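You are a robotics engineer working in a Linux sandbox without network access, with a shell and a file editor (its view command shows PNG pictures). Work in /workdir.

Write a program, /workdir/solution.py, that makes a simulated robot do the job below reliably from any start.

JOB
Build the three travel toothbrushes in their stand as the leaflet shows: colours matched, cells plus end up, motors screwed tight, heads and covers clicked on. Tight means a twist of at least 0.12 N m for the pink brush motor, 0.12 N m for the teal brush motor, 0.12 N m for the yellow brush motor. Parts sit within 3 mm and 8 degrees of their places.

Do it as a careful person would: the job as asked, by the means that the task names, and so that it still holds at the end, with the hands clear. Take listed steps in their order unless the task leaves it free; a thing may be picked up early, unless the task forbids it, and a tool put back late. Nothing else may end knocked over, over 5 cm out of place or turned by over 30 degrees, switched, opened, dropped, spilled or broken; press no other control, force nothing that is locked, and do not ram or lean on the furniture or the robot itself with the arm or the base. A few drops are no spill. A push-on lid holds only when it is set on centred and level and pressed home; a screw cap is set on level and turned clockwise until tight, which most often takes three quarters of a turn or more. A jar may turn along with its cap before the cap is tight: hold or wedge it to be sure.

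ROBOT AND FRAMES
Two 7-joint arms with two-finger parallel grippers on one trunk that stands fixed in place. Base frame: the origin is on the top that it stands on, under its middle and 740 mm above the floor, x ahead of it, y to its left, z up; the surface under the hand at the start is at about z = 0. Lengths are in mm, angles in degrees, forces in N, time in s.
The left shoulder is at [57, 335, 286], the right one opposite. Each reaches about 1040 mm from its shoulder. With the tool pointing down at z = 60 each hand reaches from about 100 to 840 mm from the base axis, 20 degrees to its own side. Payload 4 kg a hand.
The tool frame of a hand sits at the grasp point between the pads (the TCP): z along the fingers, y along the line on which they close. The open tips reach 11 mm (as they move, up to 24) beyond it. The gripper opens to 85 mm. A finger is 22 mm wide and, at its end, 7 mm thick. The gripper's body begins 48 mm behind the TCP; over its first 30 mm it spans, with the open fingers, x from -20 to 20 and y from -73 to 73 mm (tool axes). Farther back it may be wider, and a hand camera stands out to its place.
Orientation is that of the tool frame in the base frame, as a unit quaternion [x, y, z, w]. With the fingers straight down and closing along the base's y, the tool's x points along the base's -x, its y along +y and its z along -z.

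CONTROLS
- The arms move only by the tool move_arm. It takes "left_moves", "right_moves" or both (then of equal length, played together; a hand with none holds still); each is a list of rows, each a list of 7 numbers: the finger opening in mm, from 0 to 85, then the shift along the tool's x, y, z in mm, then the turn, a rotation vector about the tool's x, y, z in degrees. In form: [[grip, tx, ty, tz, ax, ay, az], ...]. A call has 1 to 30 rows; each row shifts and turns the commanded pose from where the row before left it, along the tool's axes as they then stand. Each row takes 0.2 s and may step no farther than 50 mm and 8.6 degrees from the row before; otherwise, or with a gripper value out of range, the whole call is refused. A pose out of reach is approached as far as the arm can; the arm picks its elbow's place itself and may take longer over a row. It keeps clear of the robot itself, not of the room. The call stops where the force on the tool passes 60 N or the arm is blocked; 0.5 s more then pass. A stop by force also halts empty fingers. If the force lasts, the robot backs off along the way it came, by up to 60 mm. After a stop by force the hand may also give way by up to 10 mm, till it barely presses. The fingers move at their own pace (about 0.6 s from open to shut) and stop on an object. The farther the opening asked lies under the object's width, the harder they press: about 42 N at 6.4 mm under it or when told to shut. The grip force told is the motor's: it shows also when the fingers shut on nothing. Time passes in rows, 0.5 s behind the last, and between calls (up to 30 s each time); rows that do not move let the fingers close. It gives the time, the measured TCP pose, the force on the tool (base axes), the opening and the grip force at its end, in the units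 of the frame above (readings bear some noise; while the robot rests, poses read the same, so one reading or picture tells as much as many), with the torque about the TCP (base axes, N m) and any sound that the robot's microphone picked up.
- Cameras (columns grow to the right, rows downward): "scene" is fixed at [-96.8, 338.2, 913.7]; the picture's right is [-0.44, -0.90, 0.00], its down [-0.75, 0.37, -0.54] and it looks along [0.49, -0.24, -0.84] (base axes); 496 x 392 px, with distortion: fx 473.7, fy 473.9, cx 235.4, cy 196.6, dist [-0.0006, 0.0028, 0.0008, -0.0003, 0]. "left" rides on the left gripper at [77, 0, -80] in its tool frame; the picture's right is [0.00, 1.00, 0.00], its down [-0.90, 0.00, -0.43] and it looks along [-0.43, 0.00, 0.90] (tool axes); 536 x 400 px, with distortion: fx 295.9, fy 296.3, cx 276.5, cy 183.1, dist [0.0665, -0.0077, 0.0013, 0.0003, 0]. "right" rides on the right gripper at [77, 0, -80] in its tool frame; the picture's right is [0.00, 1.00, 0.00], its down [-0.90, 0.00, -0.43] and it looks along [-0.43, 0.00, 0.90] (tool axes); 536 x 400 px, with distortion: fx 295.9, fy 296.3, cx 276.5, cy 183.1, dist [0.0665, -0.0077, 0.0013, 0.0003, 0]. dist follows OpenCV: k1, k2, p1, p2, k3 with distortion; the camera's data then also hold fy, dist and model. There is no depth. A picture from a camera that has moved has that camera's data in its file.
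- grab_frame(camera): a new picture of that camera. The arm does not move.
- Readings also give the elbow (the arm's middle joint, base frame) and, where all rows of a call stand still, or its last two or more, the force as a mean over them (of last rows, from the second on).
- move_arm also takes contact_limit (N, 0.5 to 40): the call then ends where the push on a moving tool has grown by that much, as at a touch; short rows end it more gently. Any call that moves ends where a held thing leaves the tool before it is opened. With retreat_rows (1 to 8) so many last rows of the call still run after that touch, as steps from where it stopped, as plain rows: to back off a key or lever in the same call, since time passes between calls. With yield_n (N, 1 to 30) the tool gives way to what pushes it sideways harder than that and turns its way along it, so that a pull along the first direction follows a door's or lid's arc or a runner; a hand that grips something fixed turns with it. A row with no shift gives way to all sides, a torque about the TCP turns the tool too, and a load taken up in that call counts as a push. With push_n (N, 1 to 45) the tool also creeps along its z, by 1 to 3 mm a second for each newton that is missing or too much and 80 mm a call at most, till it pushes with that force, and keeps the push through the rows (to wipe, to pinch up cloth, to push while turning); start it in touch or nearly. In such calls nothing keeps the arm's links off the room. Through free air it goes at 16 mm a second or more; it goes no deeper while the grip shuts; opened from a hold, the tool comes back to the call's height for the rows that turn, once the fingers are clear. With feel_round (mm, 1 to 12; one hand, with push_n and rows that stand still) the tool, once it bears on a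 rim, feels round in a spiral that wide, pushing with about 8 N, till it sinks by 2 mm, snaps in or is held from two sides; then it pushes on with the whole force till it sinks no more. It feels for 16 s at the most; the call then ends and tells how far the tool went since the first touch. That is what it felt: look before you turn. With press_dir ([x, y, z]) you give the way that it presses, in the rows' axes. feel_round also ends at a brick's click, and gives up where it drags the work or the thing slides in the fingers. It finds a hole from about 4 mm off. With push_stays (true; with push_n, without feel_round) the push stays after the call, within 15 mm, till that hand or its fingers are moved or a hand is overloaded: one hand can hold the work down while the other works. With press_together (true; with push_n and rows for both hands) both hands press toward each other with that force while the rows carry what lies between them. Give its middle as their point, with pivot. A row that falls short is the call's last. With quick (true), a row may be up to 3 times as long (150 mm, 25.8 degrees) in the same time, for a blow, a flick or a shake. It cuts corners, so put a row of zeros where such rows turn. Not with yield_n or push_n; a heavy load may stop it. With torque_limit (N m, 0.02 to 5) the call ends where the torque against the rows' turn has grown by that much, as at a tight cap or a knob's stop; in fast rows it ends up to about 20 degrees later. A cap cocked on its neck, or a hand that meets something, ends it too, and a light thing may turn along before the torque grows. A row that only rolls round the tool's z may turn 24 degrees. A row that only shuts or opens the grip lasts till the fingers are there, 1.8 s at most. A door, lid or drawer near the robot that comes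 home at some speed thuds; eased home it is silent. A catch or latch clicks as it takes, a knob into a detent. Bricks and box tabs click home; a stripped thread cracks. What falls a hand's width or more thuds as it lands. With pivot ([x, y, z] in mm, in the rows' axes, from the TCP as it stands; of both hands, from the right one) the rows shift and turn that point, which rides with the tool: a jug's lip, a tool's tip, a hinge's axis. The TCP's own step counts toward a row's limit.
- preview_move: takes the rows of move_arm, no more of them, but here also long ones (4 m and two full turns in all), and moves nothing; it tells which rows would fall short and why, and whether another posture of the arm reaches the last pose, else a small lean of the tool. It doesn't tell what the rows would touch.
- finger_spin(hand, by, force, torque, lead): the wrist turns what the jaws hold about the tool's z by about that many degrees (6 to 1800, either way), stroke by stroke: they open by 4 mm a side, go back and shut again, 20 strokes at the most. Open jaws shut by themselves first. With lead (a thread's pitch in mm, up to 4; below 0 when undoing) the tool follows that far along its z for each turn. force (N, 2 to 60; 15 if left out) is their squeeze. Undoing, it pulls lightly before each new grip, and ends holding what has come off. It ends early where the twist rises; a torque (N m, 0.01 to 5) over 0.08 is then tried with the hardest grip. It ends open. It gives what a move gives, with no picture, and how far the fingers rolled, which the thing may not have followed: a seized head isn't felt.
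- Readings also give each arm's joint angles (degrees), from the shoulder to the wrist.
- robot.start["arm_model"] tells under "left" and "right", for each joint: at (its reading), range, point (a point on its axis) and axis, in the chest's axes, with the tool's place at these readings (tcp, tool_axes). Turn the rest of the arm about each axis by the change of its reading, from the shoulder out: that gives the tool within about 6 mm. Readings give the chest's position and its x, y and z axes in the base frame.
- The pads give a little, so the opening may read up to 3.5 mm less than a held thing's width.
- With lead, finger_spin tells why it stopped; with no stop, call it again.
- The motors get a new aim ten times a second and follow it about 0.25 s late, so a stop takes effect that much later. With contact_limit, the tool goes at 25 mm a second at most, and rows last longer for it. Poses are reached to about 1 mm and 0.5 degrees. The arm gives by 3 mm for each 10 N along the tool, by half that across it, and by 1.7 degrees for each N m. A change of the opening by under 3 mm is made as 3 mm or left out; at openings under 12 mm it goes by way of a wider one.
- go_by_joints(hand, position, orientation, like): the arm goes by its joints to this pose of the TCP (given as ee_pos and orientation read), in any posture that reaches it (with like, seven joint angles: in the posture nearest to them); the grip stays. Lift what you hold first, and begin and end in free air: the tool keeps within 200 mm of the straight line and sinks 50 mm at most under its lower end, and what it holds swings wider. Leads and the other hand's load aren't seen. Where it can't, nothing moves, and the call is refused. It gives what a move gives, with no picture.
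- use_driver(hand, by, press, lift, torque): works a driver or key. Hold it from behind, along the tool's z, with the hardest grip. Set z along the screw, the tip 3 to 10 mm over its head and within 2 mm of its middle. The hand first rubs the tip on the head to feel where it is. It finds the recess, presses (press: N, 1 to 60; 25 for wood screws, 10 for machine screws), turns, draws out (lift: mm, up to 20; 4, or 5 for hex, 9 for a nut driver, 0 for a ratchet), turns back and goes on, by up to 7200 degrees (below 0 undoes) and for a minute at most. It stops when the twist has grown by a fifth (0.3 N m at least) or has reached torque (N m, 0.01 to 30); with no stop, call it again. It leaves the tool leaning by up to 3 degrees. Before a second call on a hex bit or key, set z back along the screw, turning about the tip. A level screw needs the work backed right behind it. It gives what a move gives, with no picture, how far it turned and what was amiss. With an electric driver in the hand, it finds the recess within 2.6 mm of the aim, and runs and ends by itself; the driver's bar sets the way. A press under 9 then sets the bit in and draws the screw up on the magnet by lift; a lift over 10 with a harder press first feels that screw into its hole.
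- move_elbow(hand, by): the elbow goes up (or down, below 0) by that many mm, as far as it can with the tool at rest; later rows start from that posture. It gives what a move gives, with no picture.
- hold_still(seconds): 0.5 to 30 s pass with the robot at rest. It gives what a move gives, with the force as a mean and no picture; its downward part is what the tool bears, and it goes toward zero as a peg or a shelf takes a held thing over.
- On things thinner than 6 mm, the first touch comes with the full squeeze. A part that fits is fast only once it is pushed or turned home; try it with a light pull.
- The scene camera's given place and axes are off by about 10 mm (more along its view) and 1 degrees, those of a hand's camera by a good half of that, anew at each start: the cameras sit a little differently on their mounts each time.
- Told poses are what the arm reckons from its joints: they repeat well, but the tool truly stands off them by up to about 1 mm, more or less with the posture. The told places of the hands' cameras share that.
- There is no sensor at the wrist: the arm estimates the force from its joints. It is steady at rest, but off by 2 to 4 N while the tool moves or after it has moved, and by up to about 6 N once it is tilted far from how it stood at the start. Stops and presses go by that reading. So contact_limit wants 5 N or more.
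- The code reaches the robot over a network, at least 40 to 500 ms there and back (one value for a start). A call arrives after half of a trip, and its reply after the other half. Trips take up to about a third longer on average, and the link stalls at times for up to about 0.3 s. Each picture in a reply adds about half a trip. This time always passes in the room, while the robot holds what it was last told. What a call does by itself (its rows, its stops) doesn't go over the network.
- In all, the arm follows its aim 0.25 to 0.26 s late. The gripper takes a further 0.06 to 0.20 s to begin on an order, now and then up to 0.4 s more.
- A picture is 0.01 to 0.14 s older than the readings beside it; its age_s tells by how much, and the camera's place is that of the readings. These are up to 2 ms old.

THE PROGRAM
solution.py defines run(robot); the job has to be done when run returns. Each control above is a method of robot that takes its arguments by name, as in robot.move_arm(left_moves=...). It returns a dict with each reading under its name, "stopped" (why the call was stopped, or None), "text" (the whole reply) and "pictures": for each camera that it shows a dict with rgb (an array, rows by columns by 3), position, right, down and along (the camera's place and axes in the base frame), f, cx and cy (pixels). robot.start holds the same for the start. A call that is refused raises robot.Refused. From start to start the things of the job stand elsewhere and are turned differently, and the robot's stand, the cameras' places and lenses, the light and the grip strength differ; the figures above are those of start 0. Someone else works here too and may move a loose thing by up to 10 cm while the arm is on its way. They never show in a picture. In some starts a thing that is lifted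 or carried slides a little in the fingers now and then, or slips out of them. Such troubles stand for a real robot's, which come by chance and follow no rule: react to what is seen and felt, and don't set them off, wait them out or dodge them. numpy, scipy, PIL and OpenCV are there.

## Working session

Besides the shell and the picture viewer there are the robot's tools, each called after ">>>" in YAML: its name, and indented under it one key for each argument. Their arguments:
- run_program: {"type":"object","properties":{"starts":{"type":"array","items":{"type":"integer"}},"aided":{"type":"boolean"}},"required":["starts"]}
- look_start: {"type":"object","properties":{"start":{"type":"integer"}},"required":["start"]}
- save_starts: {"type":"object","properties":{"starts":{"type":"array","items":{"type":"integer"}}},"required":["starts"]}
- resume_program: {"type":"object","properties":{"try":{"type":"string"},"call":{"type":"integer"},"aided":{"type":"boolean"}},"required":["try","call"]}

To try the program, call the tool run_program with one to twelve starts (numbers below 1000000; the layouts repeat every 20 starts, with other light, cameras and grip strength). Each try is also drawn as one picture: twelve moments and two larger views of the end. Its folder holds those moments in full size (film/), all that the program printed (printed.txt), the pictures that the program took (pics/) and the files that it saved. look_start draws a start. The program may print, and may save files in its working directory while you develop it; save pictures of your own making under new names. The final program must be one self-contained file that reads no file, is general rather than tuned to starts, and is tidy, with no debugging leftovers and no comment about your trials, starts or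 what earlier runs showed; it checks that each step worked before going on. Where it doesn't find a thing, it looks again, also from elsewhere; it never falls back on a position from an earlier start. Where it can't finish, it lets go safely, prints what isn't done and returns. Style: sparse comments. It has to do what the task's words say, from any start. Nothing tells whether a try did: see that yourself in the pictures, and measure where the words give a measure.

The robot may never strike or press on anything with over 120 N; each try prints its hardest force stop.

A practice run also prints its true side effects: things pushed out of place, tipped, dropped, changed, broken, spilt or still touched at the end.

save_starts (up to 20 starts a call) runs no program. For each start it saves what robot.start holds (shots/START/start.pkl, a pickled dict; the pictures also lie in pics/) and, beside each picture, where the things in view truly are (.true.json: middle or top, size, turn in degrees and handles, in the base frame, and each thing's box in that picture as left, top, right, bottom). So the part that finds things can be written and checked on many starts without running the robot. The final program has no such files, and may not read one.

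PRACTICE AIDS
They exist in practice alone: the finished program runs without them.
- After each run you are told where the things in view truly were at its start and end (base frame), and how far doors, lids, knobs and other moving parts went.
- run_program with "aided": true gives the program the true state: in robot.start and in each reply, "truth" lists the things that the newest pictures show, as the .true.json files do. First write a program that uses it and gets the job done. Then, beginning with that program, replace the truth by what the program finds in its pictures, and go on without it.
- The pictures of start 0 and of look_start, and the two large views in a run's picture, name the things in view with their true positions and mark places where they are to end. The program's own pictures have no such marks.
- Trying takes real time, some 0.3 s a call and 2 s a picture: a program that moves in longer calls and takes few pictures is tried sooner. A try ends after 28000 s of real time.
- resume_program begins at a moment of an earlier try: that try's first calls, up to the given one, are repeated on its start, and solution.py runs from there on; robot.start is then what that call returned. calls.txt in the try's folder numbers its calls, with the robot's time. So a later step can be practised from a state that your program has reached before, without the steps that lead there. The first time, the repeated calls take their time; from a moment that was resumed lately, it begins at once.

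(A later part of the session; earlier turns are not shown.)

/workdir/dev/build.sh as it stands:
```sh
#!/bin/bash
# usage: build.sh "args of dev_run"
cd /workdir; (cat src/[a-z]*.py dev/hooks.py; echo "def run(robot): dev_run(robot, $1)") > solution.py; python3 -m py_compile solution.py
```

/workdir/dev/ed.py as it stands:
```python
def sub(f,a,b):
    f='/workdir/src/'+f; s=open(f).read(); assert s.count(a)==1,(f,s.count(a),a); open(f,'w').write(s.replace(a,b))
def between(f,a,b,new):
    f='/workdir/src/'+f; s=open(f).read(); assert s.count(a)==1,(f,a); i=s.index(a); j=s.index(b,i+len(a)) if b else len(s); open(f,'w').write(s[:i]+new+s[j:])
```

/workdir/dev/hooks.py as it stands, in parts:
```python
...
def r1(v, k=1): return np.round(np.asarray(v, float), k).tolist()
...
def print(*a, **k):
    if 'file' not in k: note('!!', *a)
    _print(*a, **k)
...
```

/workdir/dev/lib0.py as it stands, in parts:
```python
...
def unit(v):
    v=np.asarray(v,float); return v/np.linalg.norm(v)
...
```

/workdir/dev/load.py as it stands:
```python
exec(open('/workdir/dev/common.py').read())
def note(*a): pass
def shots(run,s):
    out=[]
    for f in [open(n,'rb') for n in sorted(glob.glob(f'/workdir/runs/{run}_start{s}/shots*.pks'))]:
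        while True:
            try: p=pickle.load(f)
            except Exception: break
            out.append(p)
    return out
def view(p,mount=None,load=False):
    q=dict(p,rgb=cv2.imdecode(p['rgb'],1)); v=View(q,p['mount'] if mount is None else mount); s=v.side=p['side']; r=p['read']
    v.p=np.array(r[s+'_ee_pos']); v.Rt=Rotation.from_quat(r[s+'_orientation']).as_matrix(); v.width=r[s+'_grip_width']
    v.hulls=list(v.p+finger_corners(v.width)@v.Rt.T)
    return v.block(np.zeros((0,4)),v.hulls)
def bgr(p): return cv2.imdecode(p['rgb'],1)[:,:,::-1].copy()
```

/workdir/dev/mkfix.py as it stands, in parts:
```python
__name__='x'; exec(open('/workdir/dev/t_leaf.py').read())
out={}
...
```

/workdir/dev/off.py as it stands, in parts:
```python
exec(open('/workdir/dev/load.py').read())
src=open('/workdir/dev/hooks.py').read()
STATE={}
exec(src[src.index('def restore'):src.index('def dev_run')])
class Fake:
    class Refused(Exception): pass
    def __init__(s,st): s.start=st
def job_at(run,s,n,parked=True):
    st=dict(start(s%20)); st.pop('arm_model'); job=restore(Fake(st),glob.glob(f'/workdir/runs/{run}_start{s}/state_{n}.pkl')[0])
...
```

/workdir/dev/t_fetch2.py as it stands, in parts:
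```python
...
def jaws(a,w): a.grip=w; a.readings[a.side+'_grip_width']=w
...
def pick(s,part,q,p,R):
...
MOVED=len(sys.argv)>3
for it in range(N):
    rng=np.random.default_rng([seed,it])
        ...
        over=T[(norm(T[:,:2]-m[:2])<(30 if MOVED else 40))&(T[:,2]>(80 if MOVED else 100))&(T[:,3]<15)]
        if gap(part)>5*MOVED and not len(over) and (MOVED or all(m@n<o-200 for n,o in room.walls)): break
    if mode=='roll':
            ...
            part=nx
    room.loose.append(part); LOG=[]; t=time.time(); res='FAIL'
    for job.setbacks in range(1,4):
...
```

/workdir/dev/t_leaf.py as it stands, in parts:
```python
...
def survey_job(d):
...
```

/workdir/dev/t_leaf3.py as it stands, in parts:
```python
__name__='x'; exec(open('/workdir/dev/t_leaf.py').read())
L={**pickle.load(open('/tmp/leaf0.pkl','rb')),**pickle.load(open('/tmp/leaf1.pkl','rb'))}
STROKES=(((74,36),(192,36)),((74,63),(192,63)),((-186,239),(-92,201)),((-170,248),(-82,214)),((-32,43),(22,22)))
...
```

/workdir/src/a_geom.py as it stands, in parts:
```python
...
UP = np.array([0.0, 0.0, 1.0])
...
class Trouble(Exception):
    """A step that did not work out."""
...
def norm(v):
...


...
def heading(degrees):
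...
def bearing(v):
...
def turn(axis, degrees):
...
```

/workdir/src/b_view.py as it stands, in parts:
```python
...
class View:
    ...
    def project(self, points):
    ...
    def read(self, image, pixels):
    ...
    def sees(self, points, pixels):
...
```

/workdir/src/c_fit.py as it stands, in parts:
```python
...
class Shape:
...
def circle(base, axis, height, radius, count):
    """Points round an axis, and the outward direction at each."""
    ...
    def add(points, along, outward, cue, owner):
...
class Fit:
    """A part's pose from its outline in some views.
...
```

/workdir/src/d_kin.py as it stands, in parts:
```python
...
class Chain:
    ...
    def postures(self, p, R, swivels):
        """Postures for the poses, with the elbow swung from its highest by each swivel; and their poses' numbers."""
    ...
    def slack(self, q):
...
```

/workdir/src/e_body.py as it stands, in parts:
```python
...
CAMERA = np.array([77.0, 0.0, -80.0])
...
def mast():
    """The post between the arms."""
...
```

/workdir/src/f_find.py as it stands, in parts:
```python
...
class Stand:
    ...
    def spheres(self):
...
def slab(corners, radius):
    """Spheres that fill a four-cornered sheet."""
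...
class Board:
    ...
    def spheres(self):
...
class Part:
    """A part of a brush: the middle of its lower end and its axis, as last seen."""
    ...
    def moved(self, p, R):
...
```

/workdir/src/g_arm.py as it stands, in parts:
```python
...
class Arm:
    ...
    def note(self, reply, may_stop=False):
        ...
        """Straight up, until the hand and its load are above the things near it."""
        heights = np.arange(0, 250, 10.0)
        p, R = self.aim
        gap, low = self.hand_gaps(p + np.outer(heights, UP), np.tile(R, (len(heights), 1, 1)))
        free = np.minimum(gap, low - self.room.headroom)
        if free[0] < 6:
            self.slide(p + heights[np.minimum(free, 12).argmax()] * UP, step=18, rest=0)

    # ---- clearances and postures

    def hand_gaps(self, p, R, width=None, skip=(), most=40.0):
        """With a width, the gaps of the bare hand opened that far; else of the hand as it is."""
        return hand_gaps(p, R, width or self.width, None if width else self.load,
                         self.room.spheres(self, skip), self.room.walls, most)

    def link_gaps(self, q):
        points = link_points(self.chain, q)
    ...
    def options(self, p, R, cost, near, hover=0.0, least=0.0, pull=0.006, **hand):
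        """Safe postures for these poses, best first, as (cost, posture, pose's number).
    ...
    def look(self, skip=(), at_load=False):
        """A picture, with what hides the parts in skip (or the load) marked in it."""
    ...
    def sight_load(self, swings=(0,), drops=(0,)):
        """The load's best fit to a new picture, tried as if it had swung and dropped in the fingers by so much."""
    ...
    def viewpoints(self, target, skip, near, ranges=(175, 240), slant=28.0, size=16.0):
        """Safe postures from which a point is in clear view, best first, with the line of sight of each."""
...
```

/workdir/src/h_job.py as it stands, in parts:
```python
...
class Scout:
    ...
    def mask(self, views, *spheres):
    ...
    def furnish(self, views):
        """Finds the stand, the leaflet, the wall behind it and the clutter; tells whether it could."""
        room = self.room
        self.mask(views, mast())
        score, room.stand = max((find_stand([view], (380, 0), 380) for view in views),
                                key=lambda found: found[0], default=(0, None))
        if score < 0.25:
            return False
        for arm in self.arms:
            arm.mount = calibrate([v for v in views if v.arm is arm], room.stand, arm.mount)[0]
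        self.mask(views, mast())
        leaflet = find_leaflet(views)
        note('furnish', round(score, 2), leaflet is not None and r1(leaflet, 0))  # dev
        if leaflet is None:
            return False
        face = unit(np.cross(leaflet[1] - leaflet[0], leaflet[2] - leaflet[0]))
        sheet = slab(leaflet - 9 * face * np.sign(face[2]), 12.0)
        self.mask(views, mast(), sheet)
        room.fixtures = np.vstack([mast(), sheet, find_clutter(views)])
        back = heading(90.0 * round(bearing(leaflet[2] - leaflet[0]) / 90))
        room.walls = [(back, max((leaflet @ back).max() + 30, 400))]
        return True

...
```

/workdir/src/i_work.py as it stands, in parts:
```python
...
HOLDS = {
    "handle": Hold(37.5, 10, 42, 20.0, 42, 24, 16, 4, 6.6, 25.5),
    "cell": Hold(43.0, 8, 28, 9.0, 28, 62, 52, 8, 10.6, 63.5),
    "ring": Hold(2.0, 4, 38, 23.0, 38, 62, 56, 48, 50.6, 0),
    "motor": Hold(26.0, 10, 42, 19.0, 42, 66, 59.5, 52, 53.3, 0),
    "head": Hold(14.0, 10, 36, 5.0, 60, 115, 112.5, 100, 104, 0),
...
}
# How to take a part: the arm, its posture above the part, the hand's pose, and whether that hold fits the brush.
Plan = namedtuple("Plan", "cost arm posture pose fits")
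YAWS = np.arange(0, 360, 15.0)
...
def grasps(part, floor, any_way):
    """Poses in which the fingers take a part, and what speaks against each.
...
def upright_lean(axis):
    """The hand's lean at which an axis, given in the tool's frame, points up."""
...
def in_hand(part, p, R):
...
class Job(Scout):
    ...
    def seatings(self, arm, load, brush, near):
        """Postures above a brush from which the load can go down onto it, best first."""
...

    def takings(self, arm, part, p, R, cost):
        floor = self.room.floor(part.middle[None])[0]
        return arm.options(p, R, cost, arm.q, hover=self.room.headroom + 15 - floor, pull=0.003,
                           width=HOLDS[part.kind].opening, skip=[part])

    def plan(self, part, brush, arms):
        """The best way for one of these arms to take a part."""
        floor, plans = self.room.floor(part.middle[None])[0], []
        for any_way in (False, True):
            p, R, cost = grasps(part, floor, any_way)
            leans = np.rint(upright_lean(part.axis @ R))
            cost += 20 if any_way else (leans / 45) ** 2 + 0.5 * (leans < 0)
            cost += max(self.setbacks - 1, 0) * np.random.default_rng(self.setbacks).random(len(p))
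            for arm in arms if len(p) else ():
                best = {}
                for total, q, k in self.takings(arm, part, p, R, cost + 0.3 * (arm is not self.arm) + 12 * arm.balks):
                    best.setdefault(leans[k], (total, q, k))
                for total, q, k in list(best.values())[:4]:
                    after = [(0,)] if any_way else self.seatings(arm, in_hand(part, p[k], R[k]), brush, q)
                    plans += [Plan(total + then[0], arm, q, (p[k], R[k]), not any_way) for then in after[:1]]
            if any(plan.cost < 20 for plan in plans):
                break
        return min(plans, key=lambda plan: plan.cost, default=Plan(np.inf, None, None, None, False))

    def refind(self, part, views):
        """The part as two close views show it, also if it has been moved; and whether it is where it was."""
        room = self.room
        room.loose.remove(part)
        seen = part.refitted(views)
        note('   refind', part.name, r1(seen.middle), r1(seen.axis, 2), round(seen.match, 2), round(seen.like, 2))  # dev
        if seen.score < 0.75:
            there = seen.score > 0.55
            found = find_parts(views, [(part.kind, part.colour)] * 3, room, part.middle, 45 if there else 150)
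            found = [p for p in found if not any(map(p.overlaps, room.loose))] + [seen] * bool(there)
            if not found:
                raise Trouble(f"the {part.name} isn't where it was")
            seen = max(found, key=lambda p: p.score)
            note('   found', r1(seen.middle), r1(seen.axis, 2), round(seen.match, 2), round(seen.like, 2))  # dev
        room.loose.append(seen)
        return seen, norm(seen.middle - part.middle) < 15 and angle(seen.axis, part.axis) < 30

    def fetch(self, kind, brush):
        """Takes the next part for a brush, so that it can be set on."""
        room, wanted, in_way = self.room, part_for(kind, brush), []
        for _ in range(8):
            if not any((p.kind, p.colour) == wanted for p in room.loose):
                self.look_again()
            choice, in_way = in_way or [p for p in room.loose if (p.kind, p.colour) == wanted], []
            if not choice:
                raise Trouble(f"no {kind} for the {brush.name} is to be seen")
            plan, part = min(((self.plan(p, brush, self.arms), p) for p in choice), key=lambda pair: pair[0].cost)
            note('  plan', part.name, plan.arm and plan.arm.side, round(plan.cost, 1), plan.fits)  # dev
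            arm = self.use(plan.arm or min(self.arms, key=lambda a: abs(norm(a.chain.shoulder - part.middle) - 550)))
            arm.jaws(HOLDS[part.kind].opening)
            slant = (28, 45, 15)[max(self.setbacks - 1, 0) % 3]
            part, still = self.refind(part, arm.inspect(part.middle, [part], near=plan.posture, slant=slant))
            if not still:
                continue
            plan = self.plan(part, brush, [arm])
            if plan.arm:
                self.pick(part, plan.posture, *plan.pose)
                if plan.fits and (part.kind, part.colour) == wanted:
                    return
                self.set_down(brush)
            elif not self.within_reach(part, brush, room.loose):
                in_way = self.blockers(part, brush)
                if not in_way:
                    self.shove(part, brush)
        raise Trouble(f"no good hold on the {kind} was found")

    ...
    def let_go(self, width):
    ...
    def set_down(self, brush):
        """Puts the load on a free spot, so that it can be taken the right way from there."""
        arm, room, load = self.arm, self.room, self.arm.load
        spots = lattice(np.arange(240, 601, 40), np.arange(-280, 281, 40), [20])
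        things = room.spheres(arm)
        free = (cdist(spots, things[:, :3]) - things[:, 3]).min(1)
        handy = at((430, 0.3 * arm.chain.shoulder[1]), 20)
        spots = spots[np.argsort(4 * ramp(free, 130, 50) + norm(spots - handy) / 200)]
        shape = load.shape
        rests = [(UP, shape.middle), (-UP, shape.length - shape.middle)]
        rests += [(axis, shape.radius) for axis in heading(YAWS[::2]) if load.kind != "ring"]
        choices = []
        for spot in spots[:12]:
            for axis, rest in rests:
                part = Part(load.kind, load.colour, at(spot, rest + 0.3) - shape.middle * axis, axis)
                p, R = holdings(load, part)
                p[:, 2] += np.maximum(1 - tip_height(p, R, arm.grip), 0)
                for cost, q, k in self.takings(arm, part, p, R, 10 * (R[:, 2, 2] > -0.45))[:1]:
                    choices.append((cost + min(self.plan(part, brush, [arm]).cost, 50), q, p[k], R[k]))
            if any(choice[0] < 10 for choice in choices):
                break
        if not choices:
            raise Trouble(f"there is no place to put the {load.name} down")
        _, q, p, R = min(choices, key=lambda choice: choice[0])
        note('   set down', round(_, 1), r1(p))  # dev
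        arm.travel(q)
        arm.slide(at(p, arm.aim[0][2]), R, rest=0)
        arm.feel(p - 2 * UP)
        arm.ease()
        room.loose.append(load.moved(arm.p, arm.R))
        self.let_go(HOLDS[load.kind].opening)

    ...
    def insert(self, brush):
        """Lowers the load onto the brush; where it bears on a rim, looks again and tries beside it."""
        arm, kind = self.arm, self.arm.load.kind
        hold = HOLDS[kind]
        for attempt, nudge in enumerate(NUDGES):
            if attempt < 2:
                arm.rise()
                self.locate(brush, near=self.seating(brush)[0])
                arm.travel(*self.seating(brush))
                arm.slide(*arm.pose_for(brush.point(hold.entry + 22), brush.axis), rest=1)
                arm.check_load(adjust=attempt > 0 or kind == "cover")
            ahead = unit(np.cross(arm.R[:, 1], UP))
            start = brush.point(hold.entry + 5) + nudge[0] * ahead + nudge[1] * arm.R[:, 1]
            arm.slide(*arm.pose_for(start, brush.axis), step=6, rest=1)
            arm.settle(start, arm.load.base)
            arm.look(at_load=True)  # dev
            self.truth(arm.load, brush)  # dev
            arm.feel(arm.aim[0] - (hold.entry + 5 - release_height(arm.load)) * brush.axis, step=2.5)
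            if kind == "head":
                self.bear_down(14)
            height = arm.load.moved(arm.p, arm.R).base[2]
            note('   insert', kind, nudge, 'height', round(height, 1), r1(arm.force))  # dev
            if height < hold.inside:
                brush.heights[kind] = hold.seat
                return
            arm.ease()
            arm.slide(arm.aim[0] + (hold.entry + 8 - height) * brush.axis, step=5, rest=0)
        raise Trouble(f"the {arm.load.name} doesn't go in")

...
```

```bash
cd /workdir && python3 - <<'PY'
exec(open('dev/ed.py').read())
between('g_arm.py','    def sight_load(','    def viewpoints(','''    def sight_load(self):
        """Fits of the load to a new picture: as it was taken, then as if it had swung or dropped in the fingers."""
        view, load, fits = self.look(at_load=True), self.load, []
        lever = ((load.middle - 14 * UP) @ load.axis) * load.axis
        for swing, drop in itertools.product((0, -6, 6, -12, 12, -18, 18), (0, 6)):
            R = turn((0, 1, 0), swing)
            shift = R @ (lever - drop * load.axis) - lever
            held = load.moved(load.middle + shift - R @ load.middle, R).moved(self.p, self.R)
            fit = Fit([view], held.shape, held.colour, held.base, held.axis, (3, 0.3, 3, 0.3, 5, 0.3), frame=self.R)
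            fit.moved[:5] += np.r_[shift, 0, swing]
            fits.append(fit)
        return fits

    def check_load(self, adjust):
        """Looks whether the load still sits in the fingers where it is thought to, or as it looked when taken.

        A small difference may be the picture's fault, and is taken over only with adjust.
        """
        fits, before = self.sight_load(), self.sighted[0]
        fit = max(fits, key=lambda f: f.match + 0.12 * (f is fits[0]))
        sight = unit(self.load.middle - CAMERA)

        def amount(slid):
            return max(norm(np.cross(slid[:3], sight)) / 3, norm(slid[:3]) / 9, abs(slid[4]) / 8)

        slid = min([fit.moved] + [fit.moved - f.moved for f in self.sighted if f.match >= before.match], key=amount)
        note('   load', r1(slid), 'amount', r1(amount(slid), 2), 'match', round(before.match, 2), round(fit.match, 2), fit.count, 'width', self.width)  # dev
        askew = amount(slid) > 1 or fit.match < 0.4 * before.match
        if askew or adjust:
            middle = self.load.middle + slid[:3]
            self.load.axis = turn((0, 1, 0), slid[4]) @ self.load.axis
            self.load.base = middle - self.load.shape.middle * self.load.axis
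        if askew:
            raise Trouble(f"the {self.load.name} has slid in the fingers")

''')
PY
cat > dev/t_slid.py <<'EOF'
exec(open('/workdir/dev/off.py').read())
job=job_at('030',126,695); arm=job.arms[0]; out=[]
def fits_of(p):
    v=view(p); r=arm.readings; r['left_ee_pos']=v.p; r['left_orientation']=Rotation.from_matrix(v.Rt).as_quat(); arm.look=lambda *a,**k: v; arm.load=Part(*p['load'])
    return [(f.moved,f.match) for f in arm.sight_load()]
for d in sorted(glob.glob('/workdir/runs/034_*'))[int(sys.argv[1])::2]:
    s=int(d.split('start')[1]); before=None
    for p in shots('034',s):
        if p['stack'][0]=='sight_load':
            if p['stack'][1]=='pick': before=(p['n'],fits_of(p))
            else: out.append((s,before[0],p['n'],p['load'],before[1],fits_of(p)))
pickle.dump(out,open(f'/tmp/sl{sys.argv[1]}.pkl','wb'))
EOF
for k in 0 1; do python3 -W ignore dev/t_slid.py $k & done; wait
cat > dev/t_slid2.py <<'EOF'
exec(open('/workdir/dev/load.py').read())
D=pickle.load(open('/tmp/sl0.pkl','rb'))+pickle.load(open('/tmp/sl1.pkl','rb')); print(len(D)); ch=[]
for s,a,b,load,B,A in D:
    L=Part(*load); sight=unit(L.middle-CAMERA); amount=lambda x: max(norm(np.cross(x[:3],sight))/3,norm(x[:3])/9,abs(x[4])/8)
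    k=np.argmax([m+0.12*(i==0) for i,(_,m) in enumerate(A)]); mv,m=A[k]
    old=min(mv,mv-B[0][0],key=amount); new=min([mv]+[mv-x for x,mm in B if mm>=B[0][1]],key=amount)
    if amount(old)>0.8 or abs(amount(old)-amount(new))>0.15: print(s,a,b,L.name,k,r1([B[0][1],max(x[1] for x in B),A[0][1],m],2),'old',r1(amount(old),2),r1(old[[0,2,4]]),'new',r1(amount(new),2),r1(new[[0,2,4]]))
EOF
python3 dev/t_slid2.py
```

```text
166
105 398 409 ring 13 [0.55, 0.59, 0.71, 0.84] old 0.39 [1.9, -2.9, 0.1] new 0.12 [-0.2, 0.3, 0.9]
16 1084 1095 yellow head 0 [0.36, 0.59, 0.91, 0.91] old 0.73 [-0.6, 3.8, -5.8] new 0.47 [0.1, -2.2, 2.8]
201 502 514 ring 8 [0.67, 0.71, 0.76, 0.89] old 0.58 [2.9, -4.0, 4.7] new 0.41 [2.2, -2.9, 2.5]
201 1092 1106 pink head 2 [0.86, 1.0, 0.6, 0.93] old 0.46 [0.5, -1.5, -3.7] new 0.25 [0.4, -1.5, 0.5]
203 390 406 cell 10 [0.84, 0.84, 0.65, 0.86] old 1.13 [1.5, -0.7, -9.0] new 1.13 [1.5, -0.7, -9.0]
205 1191 1203 yellow head 6 [0.89, 1.0, 0.86, 1.0] old 0.8 [2.6, -1.0, -6.4] new 0.1 [-0.1, -0.4, 0.8]
205 1315 1329 yellow head 6 [0.84, 1.0, 0.82, 0.96] old 1.2 [-0.6, 0.8, -9.6] new 0.1 [0.2, -0.6, -0.7]
125 870 881 yellow head 11 [0.9, 0.9, 0.76, 1.0] old 1.14 [0.6, 3.9, -9.1] new 1.14 [0.6, 3.9, -9.1]
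18 703 720 pink motor 11 [0.94, 1.0, 0.32, 0.8] old 2.38 [-8.0, -1.5, -17.3] new 2.24 [-7.3, -1.7, -17.6]
204 449 461 ring 12 [0.47, 0.69, 0.64, 0.81] old 0.79 [3.2, -5.0, 6.4] new 0.41 [2.1, -3.0, 2.3]
```

```bash
cd /workdir && python3 - <<'PY'
exec(open('dev/ed.py').read())
sub('i_work.py','''                arm.check_load(adjust=attempt > 0 or kind == "cover")
''','''                if attempt or self.setbacks not in (3, 5):  # now and then touch comes first, lest pictures mislead
                    arm.check_load(adjust=attempt > 0 or kind == "cover")
''')
PY
cat > dev/t_case.py <<'EOF'
s=open('/workdir/dev/t_fetch2.py').read().replace('for it in range(N):','for it in [N]:'); exec(s[:s.index("    room.loose.append(part); LOG")])
room.loose.append(part); print(part.name,r1(part.middle),r1(part.axis,2),room.walls)
for any_way in (False,True):
    p,R,cost=grasps(part,0,any_way)
    for arm in job.arms:
        g=arm.hand_gaps(p,R,HOLDS[kind].opening,[part])[0]; gs=np.min([arm.hand_gaps(p+h*UP,R,HOLDS[kind].opening,[part])[0] for h in (0,15,35,65,97)],0)
        q,k=arm.chain.postures(p[gs>0],R[gs>0],np.arange(-75,76,15.)) if (gs>0).any() else ([],[])
        print(any_way,arm.side,len(p),'gap',r1(g.max()),(g>0).sum(),'hover',r1(gs.max()),(gs>0).sum(),'postures',len(q),len(q) and (r1(arm.link_gaps(q).max()),r1(arm.chain.slack(q).max())),len(job.takings(arm,part,p,R,cost)))
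im=np.full((500,500,3),255,np.uint8); S=room.spheres(job.arms[0],[part])
for x,y,z,r in sorted(S.tolist(),key=lambda s:s[2]):
    if z<300: cv2.circle(im,(int(250+1.25*(x-part.middle[0])),int(250-1.25*(y-part.middle[1]))),int(1.25*r),(int(min(z,255)),120,0),1)
for x,y,z,r in part.spheres(): cv2.circle(im,(int(250+1.25*(x-part.middle[0])),int(250-1.25*(y-part.middle[1]))),int(1.25*r),(0,0,255),1)
cv2.imwrite(f'/tmp/c{N}.png',im)
EOF
for a in "0 100" "0 187" "0 166" "1 32"; do python3 -W ignore dev/t_case.py $a m; done; python3 -c "
import cv2,numpy as np
cv2.imwrite('/tmp/a.png',np.hstack([cv2.resize(cv2.imread(f'/tmp/c{n}.png'),(400,400),interpolation=cv2.INTER_AREA) for n in (100,187,166,32)]))"
```

```text
yellow motor [612.2, -30.1, 12.7] [0.18, -0.98, 0.01] [(array([1., 0., 0.]), np.float64(651.8032751479955))]
False left 5 gap -50.9 0 hover -50.9 0 postures 0 0 0
False right 5 gap -50.9 0 hover -50.9 0 postures 0 0 0
True left 432 gap -16.0 0 hover -16.4 0 postures 0 0 0
True right 432 gap -16.0 0 hover -16.4 0 postures 0 0 0
yellow motor [632.2, 22.1, 12.7] [0.23, -0.97, 0.01] [(array([1., 0., 0.]), np.float64(651.8032751479955))]
False left 5 gap -74.3 0 hover -74.3 0 postures 0 0 0
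False right 5 gap -74.3 0 hover -74.3 0 postures 0 0 0
True left 432 gap -18.6 0 hover -18.6 0 postures 0 0 0
True right 432 gap -18.6 0 hover -18.6 0 postures 0 0 0
cell [928.2, -266.9, 6.9] [0.51, -0.86, -0.0] [(array([ 6.123234e-17, -1.000000e+00, -0.000000e+00]), np.float64(411.010695732408))]
False left 5 gap -4.1 0 hover -4.1 0 postures 0 0 0
False right 5 gap -4.1 0 hover -4.1 0 postures 0 0 0
True left 432 gap 5.4 3 hover 4.2 3 postures 0 0 0
True right 432 gap 5.4 3 hover 4.2 3 postures 0 0 0
yellow handle [-35.8, 83.0, 29.0] [0.0, -0.01, 1.0] [(array([6.123234e-17, 1.000000e+00, 0.000000e+00]), 400)]
False left 168 gap 1.6 1 hover 0.5 1 postures 0 0 0
False right 168 gap 1.6 1 hover 0.5 1 postures 31 (23.6, 40.2) 0
True left 168 gap 1.6 1 hover 0.5 1 postures 0 0 0
True right 168 gap 1.6 1 hover 0.5 1 postures 31 (23.6, 40.2) 0
```

View /tmp/a.png

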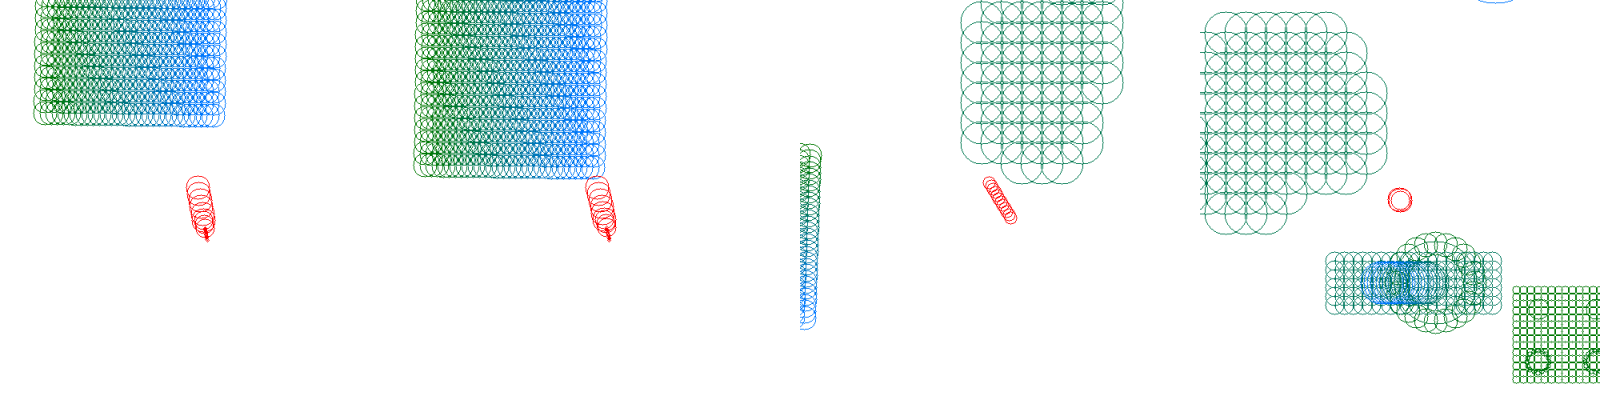

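```bash
cd /workdir && cat > dev/t_wall.py <<'EOF'
__name__='x'; exec(open('/workdir/dev/t_leaf.py').read())
L={**pickle.load(open('/tmp/leaf0.pkl','rb')),**pickle.load(open('/tmp/leaf1.pkl','rb'))}
T=[]; seen=set()
for d in sorted(L,key=lambda d:int(d.split('start')[1])%20):
    s=int(d.split('start')[1])%20
    if s in seen: continue
    seen.add(s); job,views=survey_job(d); g=L[d]
    for a,m in zip(job.arms,g['mounts']): a.mount=m
    job.mask(views,mast(),slab(g['c'],12.)); c=g['c']; back=heading(90.0*round(bearing(c[2]-c[0])/90)); side=np.cross(back,UP); wall=max((c@back).max()+30,400)
    S,H=np.meshgrid(np.arange(-600,600,3),np.arange(270,-270,-3)); P=(c.mean(0)@side+S[...,None])*side+(wall+H[...,None])*back
    ims=[]
    for v in views:
        px=v.project(P); ok=v.sees(P,px); im=v.read(v.rgb,px).astype(float); im[~ok]=np.nan; ims.append(im)
    im=np.nan_to_num(np.nanmedian(ims,0)).astype(np.uint8)[:,:,::-1].copy(); im[90,::3]=(0,0,255); im[57,::8]=(255,0,0)
    cv2.putText(im,f"{s} back {bearing(back):.0f} top {(c@back).max():.0f} wall {wall:.0f}",(3,14),0,0.5,(0,0,255),1); T.append(im)
while len(T)%4: T.append(T[0]*0)
cv2.imwrite('/tmp/a.png',np.vstack([np.hstack(T[i:i+4]) for i in range(0,len(T),4)]))
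EOF
python3 -W ignore dev/t_wall.py
```

```text
(no output)
```

View /tmp/a.png

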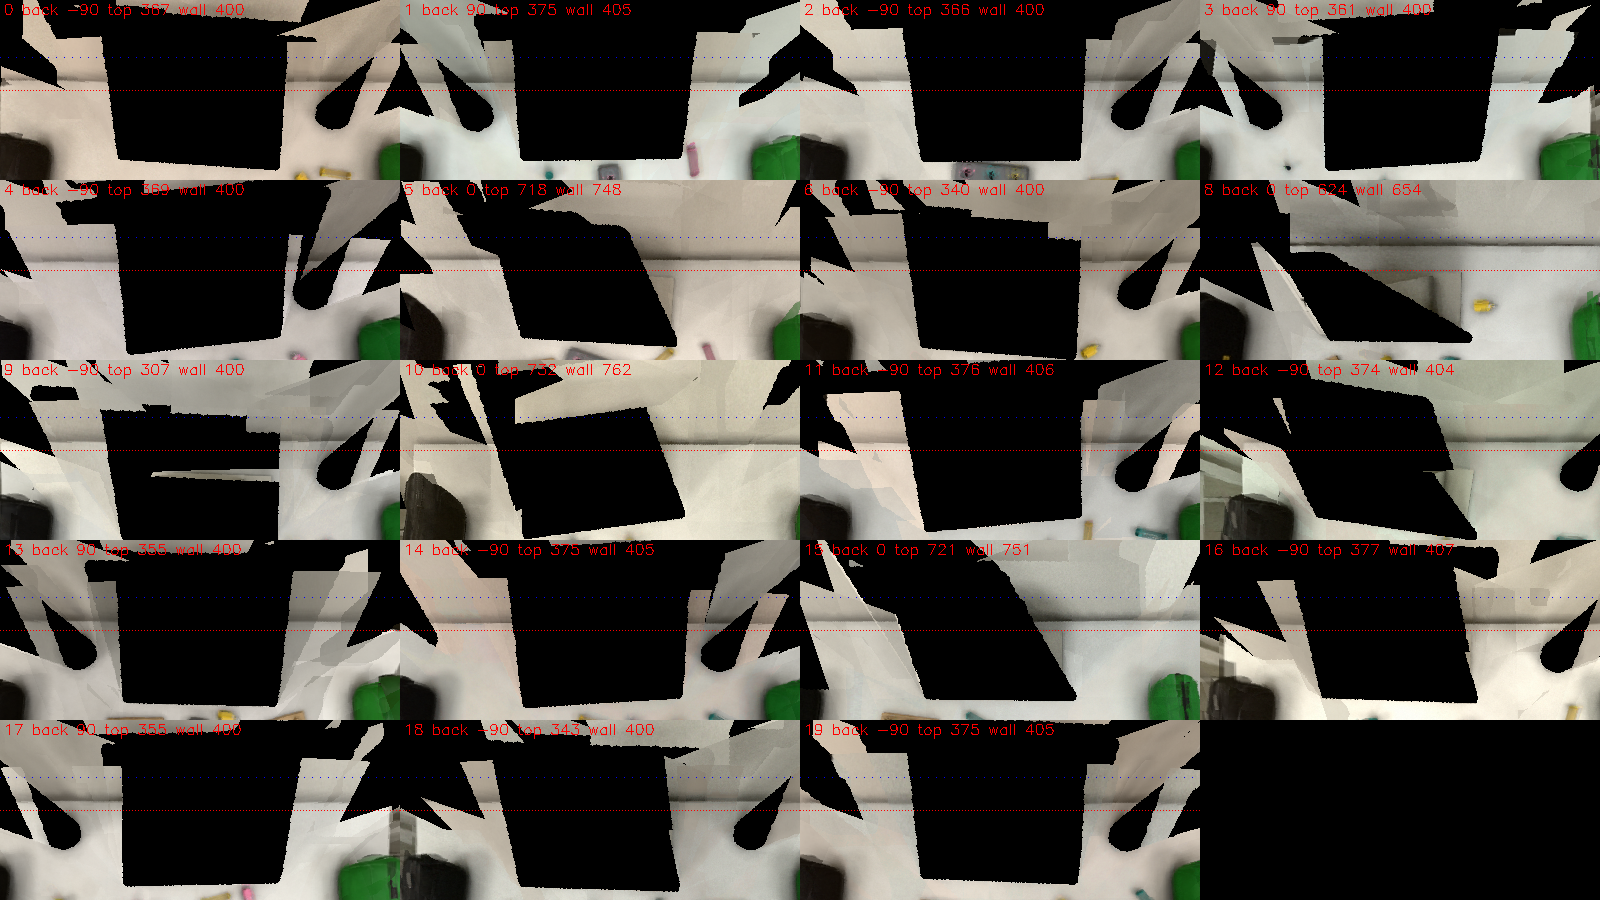

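```bash
cd /workdir && python3 - <<'PY'
exec(open('dev/ed.py').read())
sub('h_job.py','max((leaflet @ back).max() + 30, 400))]','max((leaflet @ back).max() + 30, back[0] * 690, 400))]')
PY
for k in 0 1; do timeout 400 python3 -W ignore dev/t_fetch2.py 1$k 400 > /tmp/f$k.txt 2>&1 & done; wait; cat /tmp/f[01].txt | wc -l; grep -hv "^ok$" /tmp/f[01].txt | grep -c "^ok"; grep -h "^FAIL\|Error" /tmp/f[01].txt | cut -c1-150; dev/final.sh; cp -r src bak/src_043
```

```text
267
114
FAIL 95 029 125 1337 cover lie [479.0, 26.0, 13.0] -104 ["!the pink cover is out of the hands' reach", "!the pink cover is out of the hands' reach", "
FAIL 101 029 120 84 handle roll [483.0, 118.0, 12.0] -154 ["!the teal handle is out of the hands' reach", "!the teal handle is out of the hands' reach
FAIL 109 029 124 705 motor lie [256.0, 18.0, 13.0] -106 ["!the pink motor is out of the hands' reach", "!the pink motor is out of the hands' reach", "
FAIL 126 030 116 1358 cover roll [-36.0, -200.0, 13.0] 91 ["!the yellow cover is out of the hands' reach", "!the yellow cover is out of the hands' rea
FAIL 129 029 103 174 handle roll [-41.0, 240.0, 12.0] 39 ["!the yellow handle is out of the hands' reach", "!the yellow handle is out of the hands' re
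FAIL 131 029 120 838 head roll [486.0, 89.0, 6.0] -164 ["!the teal head is out of the hands' reach", "!the teal head is out of the hands' reach", "!th
FAIL 132 030 118 368 ring up [365.0, 165.0, 2.0] 0 ["!the ring is out of the hands' reach", "!the ring is out of the hands' reach", "!the ring is out 
FAIL 6 030 116 261 cell roll [436.0, -403.0, 7.0] -137 ['!the right hand gets no view of the place', '!the right hand gets no view of the place', '!th
FAIL 7 030 118 485 motor roll [127.0, -0.0, 13.0] 113 ["!the teal motor is out of the hands' reach", "!the teal motor is out of the hands' reach", "!t
FAIL 13 029 110 544 ring up [220.0, -101.0, 2.0] 0 ["!the ring is out of the hands' reach", "!the ring is out of the hands' reach", "!the ring is out 
FAIL 40 029 120 84 handle roll [208.0, -449.0, 12.0] -179 ['!the right hand gets no view of the place', '!the right hand gets no view of the place', '
FAIL 105 029 103 353 ring up [152.0, -313.0, 2.0] 0 ["!the ring is out of the hands' reach", "!the ring is out of the hands' reach", "!the ring is out
2048 lines; long: []
unused: []
```

```bash
cd /workdir && for a in "10 95" "10 101" "10 109" "10 126" "10 129" "10 131" "10 132" "11 7" "11 13" "11 105"; do python3 -W ignore dev/t_case.py $a | grep -v "^False" | cut -c1-90; done; python3 -c "
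import cv2,numpy as np
T=[cv2.putText(cv2.imread(f'/tmp/c{n}.png')[90:410,90:410].copy(),str(n),(3,14),0,0.5,(0,0,255),1) for n in (95,101,109,126,129,131,132,7,13,105)]
cv2.imwrite('/tmp/a.png',np.vstack([np.hstack(T[:5]),np.hstack(T[5:])]))"
```

```text
pink cover [478.5, 25.6, 12.8] [-0.24, -0.97, 0.0] [(array([1., 0., 0.]), np.float64(747.2
True left 432 gap -4.5 0 hover -4.5 0 postures 0 0 0
True right 432 gap -4.5 0 hover -4.5 0 postures 0 0 0
teal handle [483.5, 118.0, 12.5] [-0.9, -0.43, 0.0] [(array([ 6.123234e-17, -1.000000e+00,
True left 432 gap -2.6 0 hover -2.6 0 postures 0 0 0
True right 432 gap -2.6 0 hover -2.6 0 postures 0 0 0
pink motor [256.1, 17.7, 12.7] [-0.28, -0.96, 0.0] [(array([ 6.123234e-17, -1.000000e+00, 
True left 432 gap -2.3 0 hover -2.3 0 postures 0 0 0
True right 432 gap -2.3 0 hover -2.3 0 postures 0 0 0
yellow cover [-35.5, -199.6, 12.8] [-0.02, 1.0, 0.0] [(array([ 6.123234e-17, -1.000000e+00
True left 432 gap -14.6 0 hover -15.9 0 postures 0 0 0
True right 432 gap -14.6 0 hover -15.9 0 postures 0 0 0
yellow handle [-40.9, 240.4, 12.5] [0.77, 0.63, 0.0] [(array([6.123234e-17, 1.000000e+00, 
True left 432 gap 4.6 7 hover 3.2 5 postures 0 0 0
True right 432 gap 4.6 7 hover 3.2 5 postures 201 (-0.2, 62.4) 0
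teal head [485.5, 89.2, 5.8] [-0.96, -0.27, 0.0] [(array([ 6.123234e-17, -1.000000e+00, -0
True left 432 gap -6.0 0 hover -6.0 0 postures 0 0 0
True right 432 gap -6.0 0 hover -6.0 0 postures 0 0 0
ring [364.6, 165.4, 1.7] [0.0, 0.0, 1.0] [(array([ 6.123234e-17, -1.000000e+00, -0.000000e
True left 72 gap -0.3 0 hover -0.3 0 postures 0 0 0
True right 72 gap -0.3 0 hover -0.3 0 postures 0 0 0
teal motor [126.6, -0.3, 12.7] [-0.4, 0.92, 0.0] [(array([ 6.123234e-17, -1.000000e+00, -0
True left 432 gap 6.5 6 hover -0.9 0 postures 0 0 0
True right 432 gap 6.5 6 hover -0.9 0 postures 0 0 0
ring [220.5, -101.0, 1.7] [0.0, 0.0, 1.0] [(array([1., 0., 0.]), np.float64(758.1308904821
True left 72 gap -4.5 0 hover -4.5 0 postures 0 0 0
True right 72 gap -4.5 0 hover -4.5 0 postures 0 0 0
ring [151.5, -313.4, 1.7] [0.0, 0.0, 1.0] [(array([6.123234e-17, 1.000000e+00, 0.000000e+0
True left 72 gap 4.8 2 hover 4.8 2 postures 82 (-8.8, 53.9) 0
True right 72 gap 4.8 2 hover 4.8 2 postures 0 0 0
```

View /tmp/a.png

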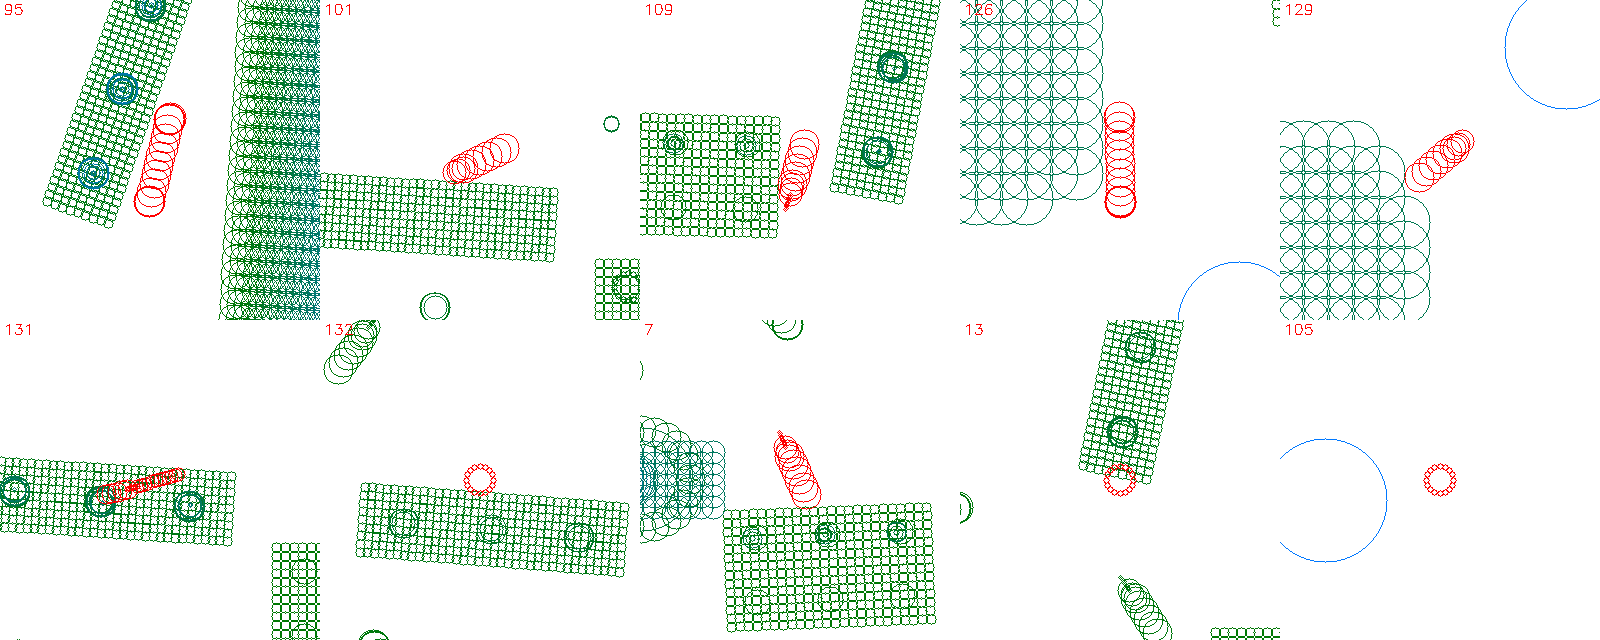

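```bash
cd /workdir && python3 - <<'PY'
exec(open('dev/ed.py').read())
sub('i_work.py','''# How to take a part: the arm, its posture above the part, the hand's pose, and whether that hold fits the brush.
Plan = namedtuple("Plan", "cost arm posture pose fits")''','''# How to take a part: the arm, its posture above the part, the hand's pose and opening, and whether that hold
# fits the brush.
Plan = namedtuple("Plan", "cost arm posture pose opening fits", defaults=(None,) * 5)''')
sub('i_work.py','''    def takings(self, arm, part, p, R, cost):
        floor = self.room.floor(part.middle[None])[0]
        return arm.options(p, R, cost, arm.q, hover=self.room.headroom + 15 - floor, pull=0.003,
                           width=HOLDS[part.kind].opening, skip=[part])
''','''    def takings(self, arm, part, p, R, cost, opening):
        hover = self.room.headroom + 15 - self.room.floor(part.middle[None])[0]
        return arm.options(p, R, cost, arm.q, hover, pull=0.003, width=opening, skip=[part])
''')
between('i_work.py','''        for any_way in (False, True):
''','''    def refind(''','''        wide, snug = HOLDS[part.kind].opening, 2 * part.shape.radius + 6
        for any_way, opening, extra in ((False, wide, 0), (True, wide, 20), (True, snug, 40)):
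            if any(plan.cost < extra for plan in plans):
                break
            p, R, cost = grasps(part, floor, any_way)
            leans = np.rint(upright_lean(part.axis @ R))
            cost += extra if any_way else (leans / 45) ** 2 + 0.5 * (leans < 0)
            cost += max(self.setbacks - 1, 0) * np.random.default_rng(self.setbacks).random(len(p))
            for arm in arms if len(p) else ():
                best, reluctance = {}, 0.3 * (arm is not self.arm) + 12 * arm.balks
                for total, q, k in self.takings(arm, part, p, R, cost + reluctance, opening):
                    best.setdefault(leans[k], (total, q, k))
                for total, q, k in list(best.values())[:4]:
                    after = [(0,)] if any_way else self.seatings(arm, in_hand(part, p[k], R[k]), brush, q)
                    plans += [Plan(total + then[0], arm, q, (p[k], R[k]), opening, not any_way) for then in after[:1]]
        return min(plans, key=lambda plan: plan.cost, default=Plan(np.inf))

''')
sub('i_work.py','''                self.pick(part, plan.posture, *plan.pose)
''','''                arm.jaws(plan.opening)
                self.pick(part, plan.posture, *plan.pose)
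''')
sub('i_work.py','''        shape = load.shape
        rests''','''        shape, opening = load.shape, HOLDS[load.kind].opening
        rests''')
sub('i_work.py','10 * (R[:, 2, 2] > -0.45))[:1]','10 * (R[:, 2, 2] > -0.45), opening)[:1]')
sub('i_work.py','self.let_go(HOLDS[load.kind].opening)','self.let_go(opening)')
s=open('dev/t_case.py').read().replace('p,R,cost)))','p,R,cost,HOLDS[kind].opening)))'); open('dev/t_case.py','w').write(s)
s=open('dev/t_fetch2.py').read().replace('if gap(part)>5*MOVED and','if gap(part)>5*MOVED and not room.floor(part.spheres()[:,:3]).any() and'); open('dev/t_fetch2.py','w').write(s)
PY
for k in 0 1; do timeout 550 python3 -W ignore dev/t_fetch2.py 1$k 400 > /tmp/f$k.txt 2>&1 & done; wait; cat /tmp/f[01].txt | wc -l; grep -hv "^ok$" /tmp/f[01].txt | grep -c "^ok"; grep -h "^FAIL\|Error" /tmp/f[01].txt | cut -c1-150; dev/final.sh
```

```text
354
157
FAIL 95 029 125 1337 cover lie [479.0, 26.0, 13.0] -104 ["!the pink cover is out of the hands' reach", "!the pink cover is out of the hands' reach", "
FAIL 101 029 120 84 handle roll [483.0, 118.0, 12.0] -154 ["!the teal handle is out of the hands' reach", "!the teal handle is out of the hands' reach
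FAIL 126 030 116 1358 cover roll [-36.0, -200.0, 13.0] 91 ["!the yellow cover is out of the hands' reach", "!the yellow cover is out of the hands' rea
FAIL 129 029 103 174 handle roll [-41.0, 240.0, 12.0] 39 ["!the yellow handle is out of the hands' reach", "!the yellow handle is out of the hands' re
FAIL 131 029 120 838 head roll [486.0, 89.0, 6.0] -164 ["!the teal head is out of the hands' reach", "!the teal head is out of the hands' reach", "!th
FAIL 6 030 116 261 cell roll [436.0, -403.0, 7.0] -137 ['!the right hand gets no view of the place', '!the right hand gets no view of the place', '!th
FAIL 7 030 118 485 motor roll [127.0, -0.0, 13.0] 113 ["!the teal motor is out of the hands' reach", "!the teal motor is out of the hands' reach", "!t
FAIL 40 029 120 84 handle roll [208.0, -449.0, 12.0] -179 ['!the right hand gets no view of the place', '!the right hand gets no view of the place', '
FAIL 105 029 103 353 ring up [152.0, -313.0, 2.0] 0 ["!the ring is out of the hands' reach", "!the ring is out of the hands' reach", "!the ring is out
FAIL 135 029 111 345 ring up [121.0, 271.0, 2.0] 0 ["!the ring is out of the hands' reach", "!the ring is out of the hands' reach", "!the ring is out 
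FAIL 175 029 111 580 motor lie [485.0, 75.0, 13.0] 61 ["!the yellow motor is out of the hands' reach", "!the yellow motor is out of the hands' reach",
2050 lines; long: []
unused: []
```

```bash
cd /workdir && sed -i 's/HOLDS\[kind\].opening/2*sh.radius+6/g' dev/t_case.py && for a in "10 95" "10 101" "11 175" "11 7"; do python3 -W ignore dev/t_case.py $a | grep -v "^False" | cut -c1-90; done; sed -n 13,36p src/f_find.py
```

```text
pink cover [478.5, 25.6, 12.8] [-0.24, -0.97, 0.0] [(array([1., 0., 0.]), np.float64(747.2
True left 432 gap -4.5 0 hover -4.5 0 postures 0 0 0
True right 432 gap -4.5 0 hover -4.5 0 postures 0 0 0
teal handle [483.5, 118.0, 12.5] [-0.9, -0.43, 0.0] [(array([ 6.123234e-17, -1.000000e+00,
True left 432 gap -0.4 0 hover -0.4 0 postures 0 0 0
True right 432 gap -0.4 0 hover -0.4 0 postures 0 0 0
yellow motor [484.8, 75.1, 12.7] [0.49, 0.87, 0.0] [(array([ 6.123234e-17, -1.000000e+00, 
True left 432 gap -0.3 0 hover -0.3 0 postures 0 0 0
True right 432 gap -0.3 0 hover -0.3 0 postures 0 0 0
teal motor [126.6, -0.3, 12.7] [-0.4, 0.92, 0.0] [(array([ 6.123234e-17, -1.000000e+00, -0
True left 432 gap 6.5 6 hover -1.5 0 postures 0 0 0
True right 432 gap 6.5 6 hover -1.5 0 postures 0 0 0
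    def __init__(self, middle, yaw, order):
        self.middle, self.yaw, self.order = np.array(middle, float), yaw, order

    def socket(self, colour):
        return self.middle + (self.order.index(colour) - 1) * PITCH * heading(self.yaw)

    def under(self, points):
        return (abs((points - self.middle) @ turn(UP, self.yaw))[..., :2] < (108, 30)).all(-1)

    def spheres(self):
        local = lattice(np.linspace(-104, 104, 36), np.linspace(-26, 26, 9), [-4])
        return balls(self.middle + local @ turn(UP, self.yaw).T, 4.5)


def find_stand(views, near, span):
    """The best row of three coloured rings at the height of the stand's top, and its score."""
    axis = np.arange(-span, span + 1, 2.0)
    grid = lattice(near[0] + axis, near[1] + axis, [DECK])
    r = norm(lattice(*[np.arange(-26, 27, 2)] * 2)).reshape(27, 27)
    ring, rim = (r > 14) & (r < 19), (r > 22) & (r < 26)
    maps = {c: cv2.filter2D(agreed(views, c, grid).reshape(len(axis), -1), -1, ring / ring.sum() - rim / rim.sum())
            for c in COLOURS}
    yaws = np.arange(0, 180, 1.5)
    best = (-1.0, None)
```

```bash
cd /workdir && rm -rf bak/src_043 && cp -r src bak/src_043 && dev/build.sh ""
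```

```text
(no output)
```

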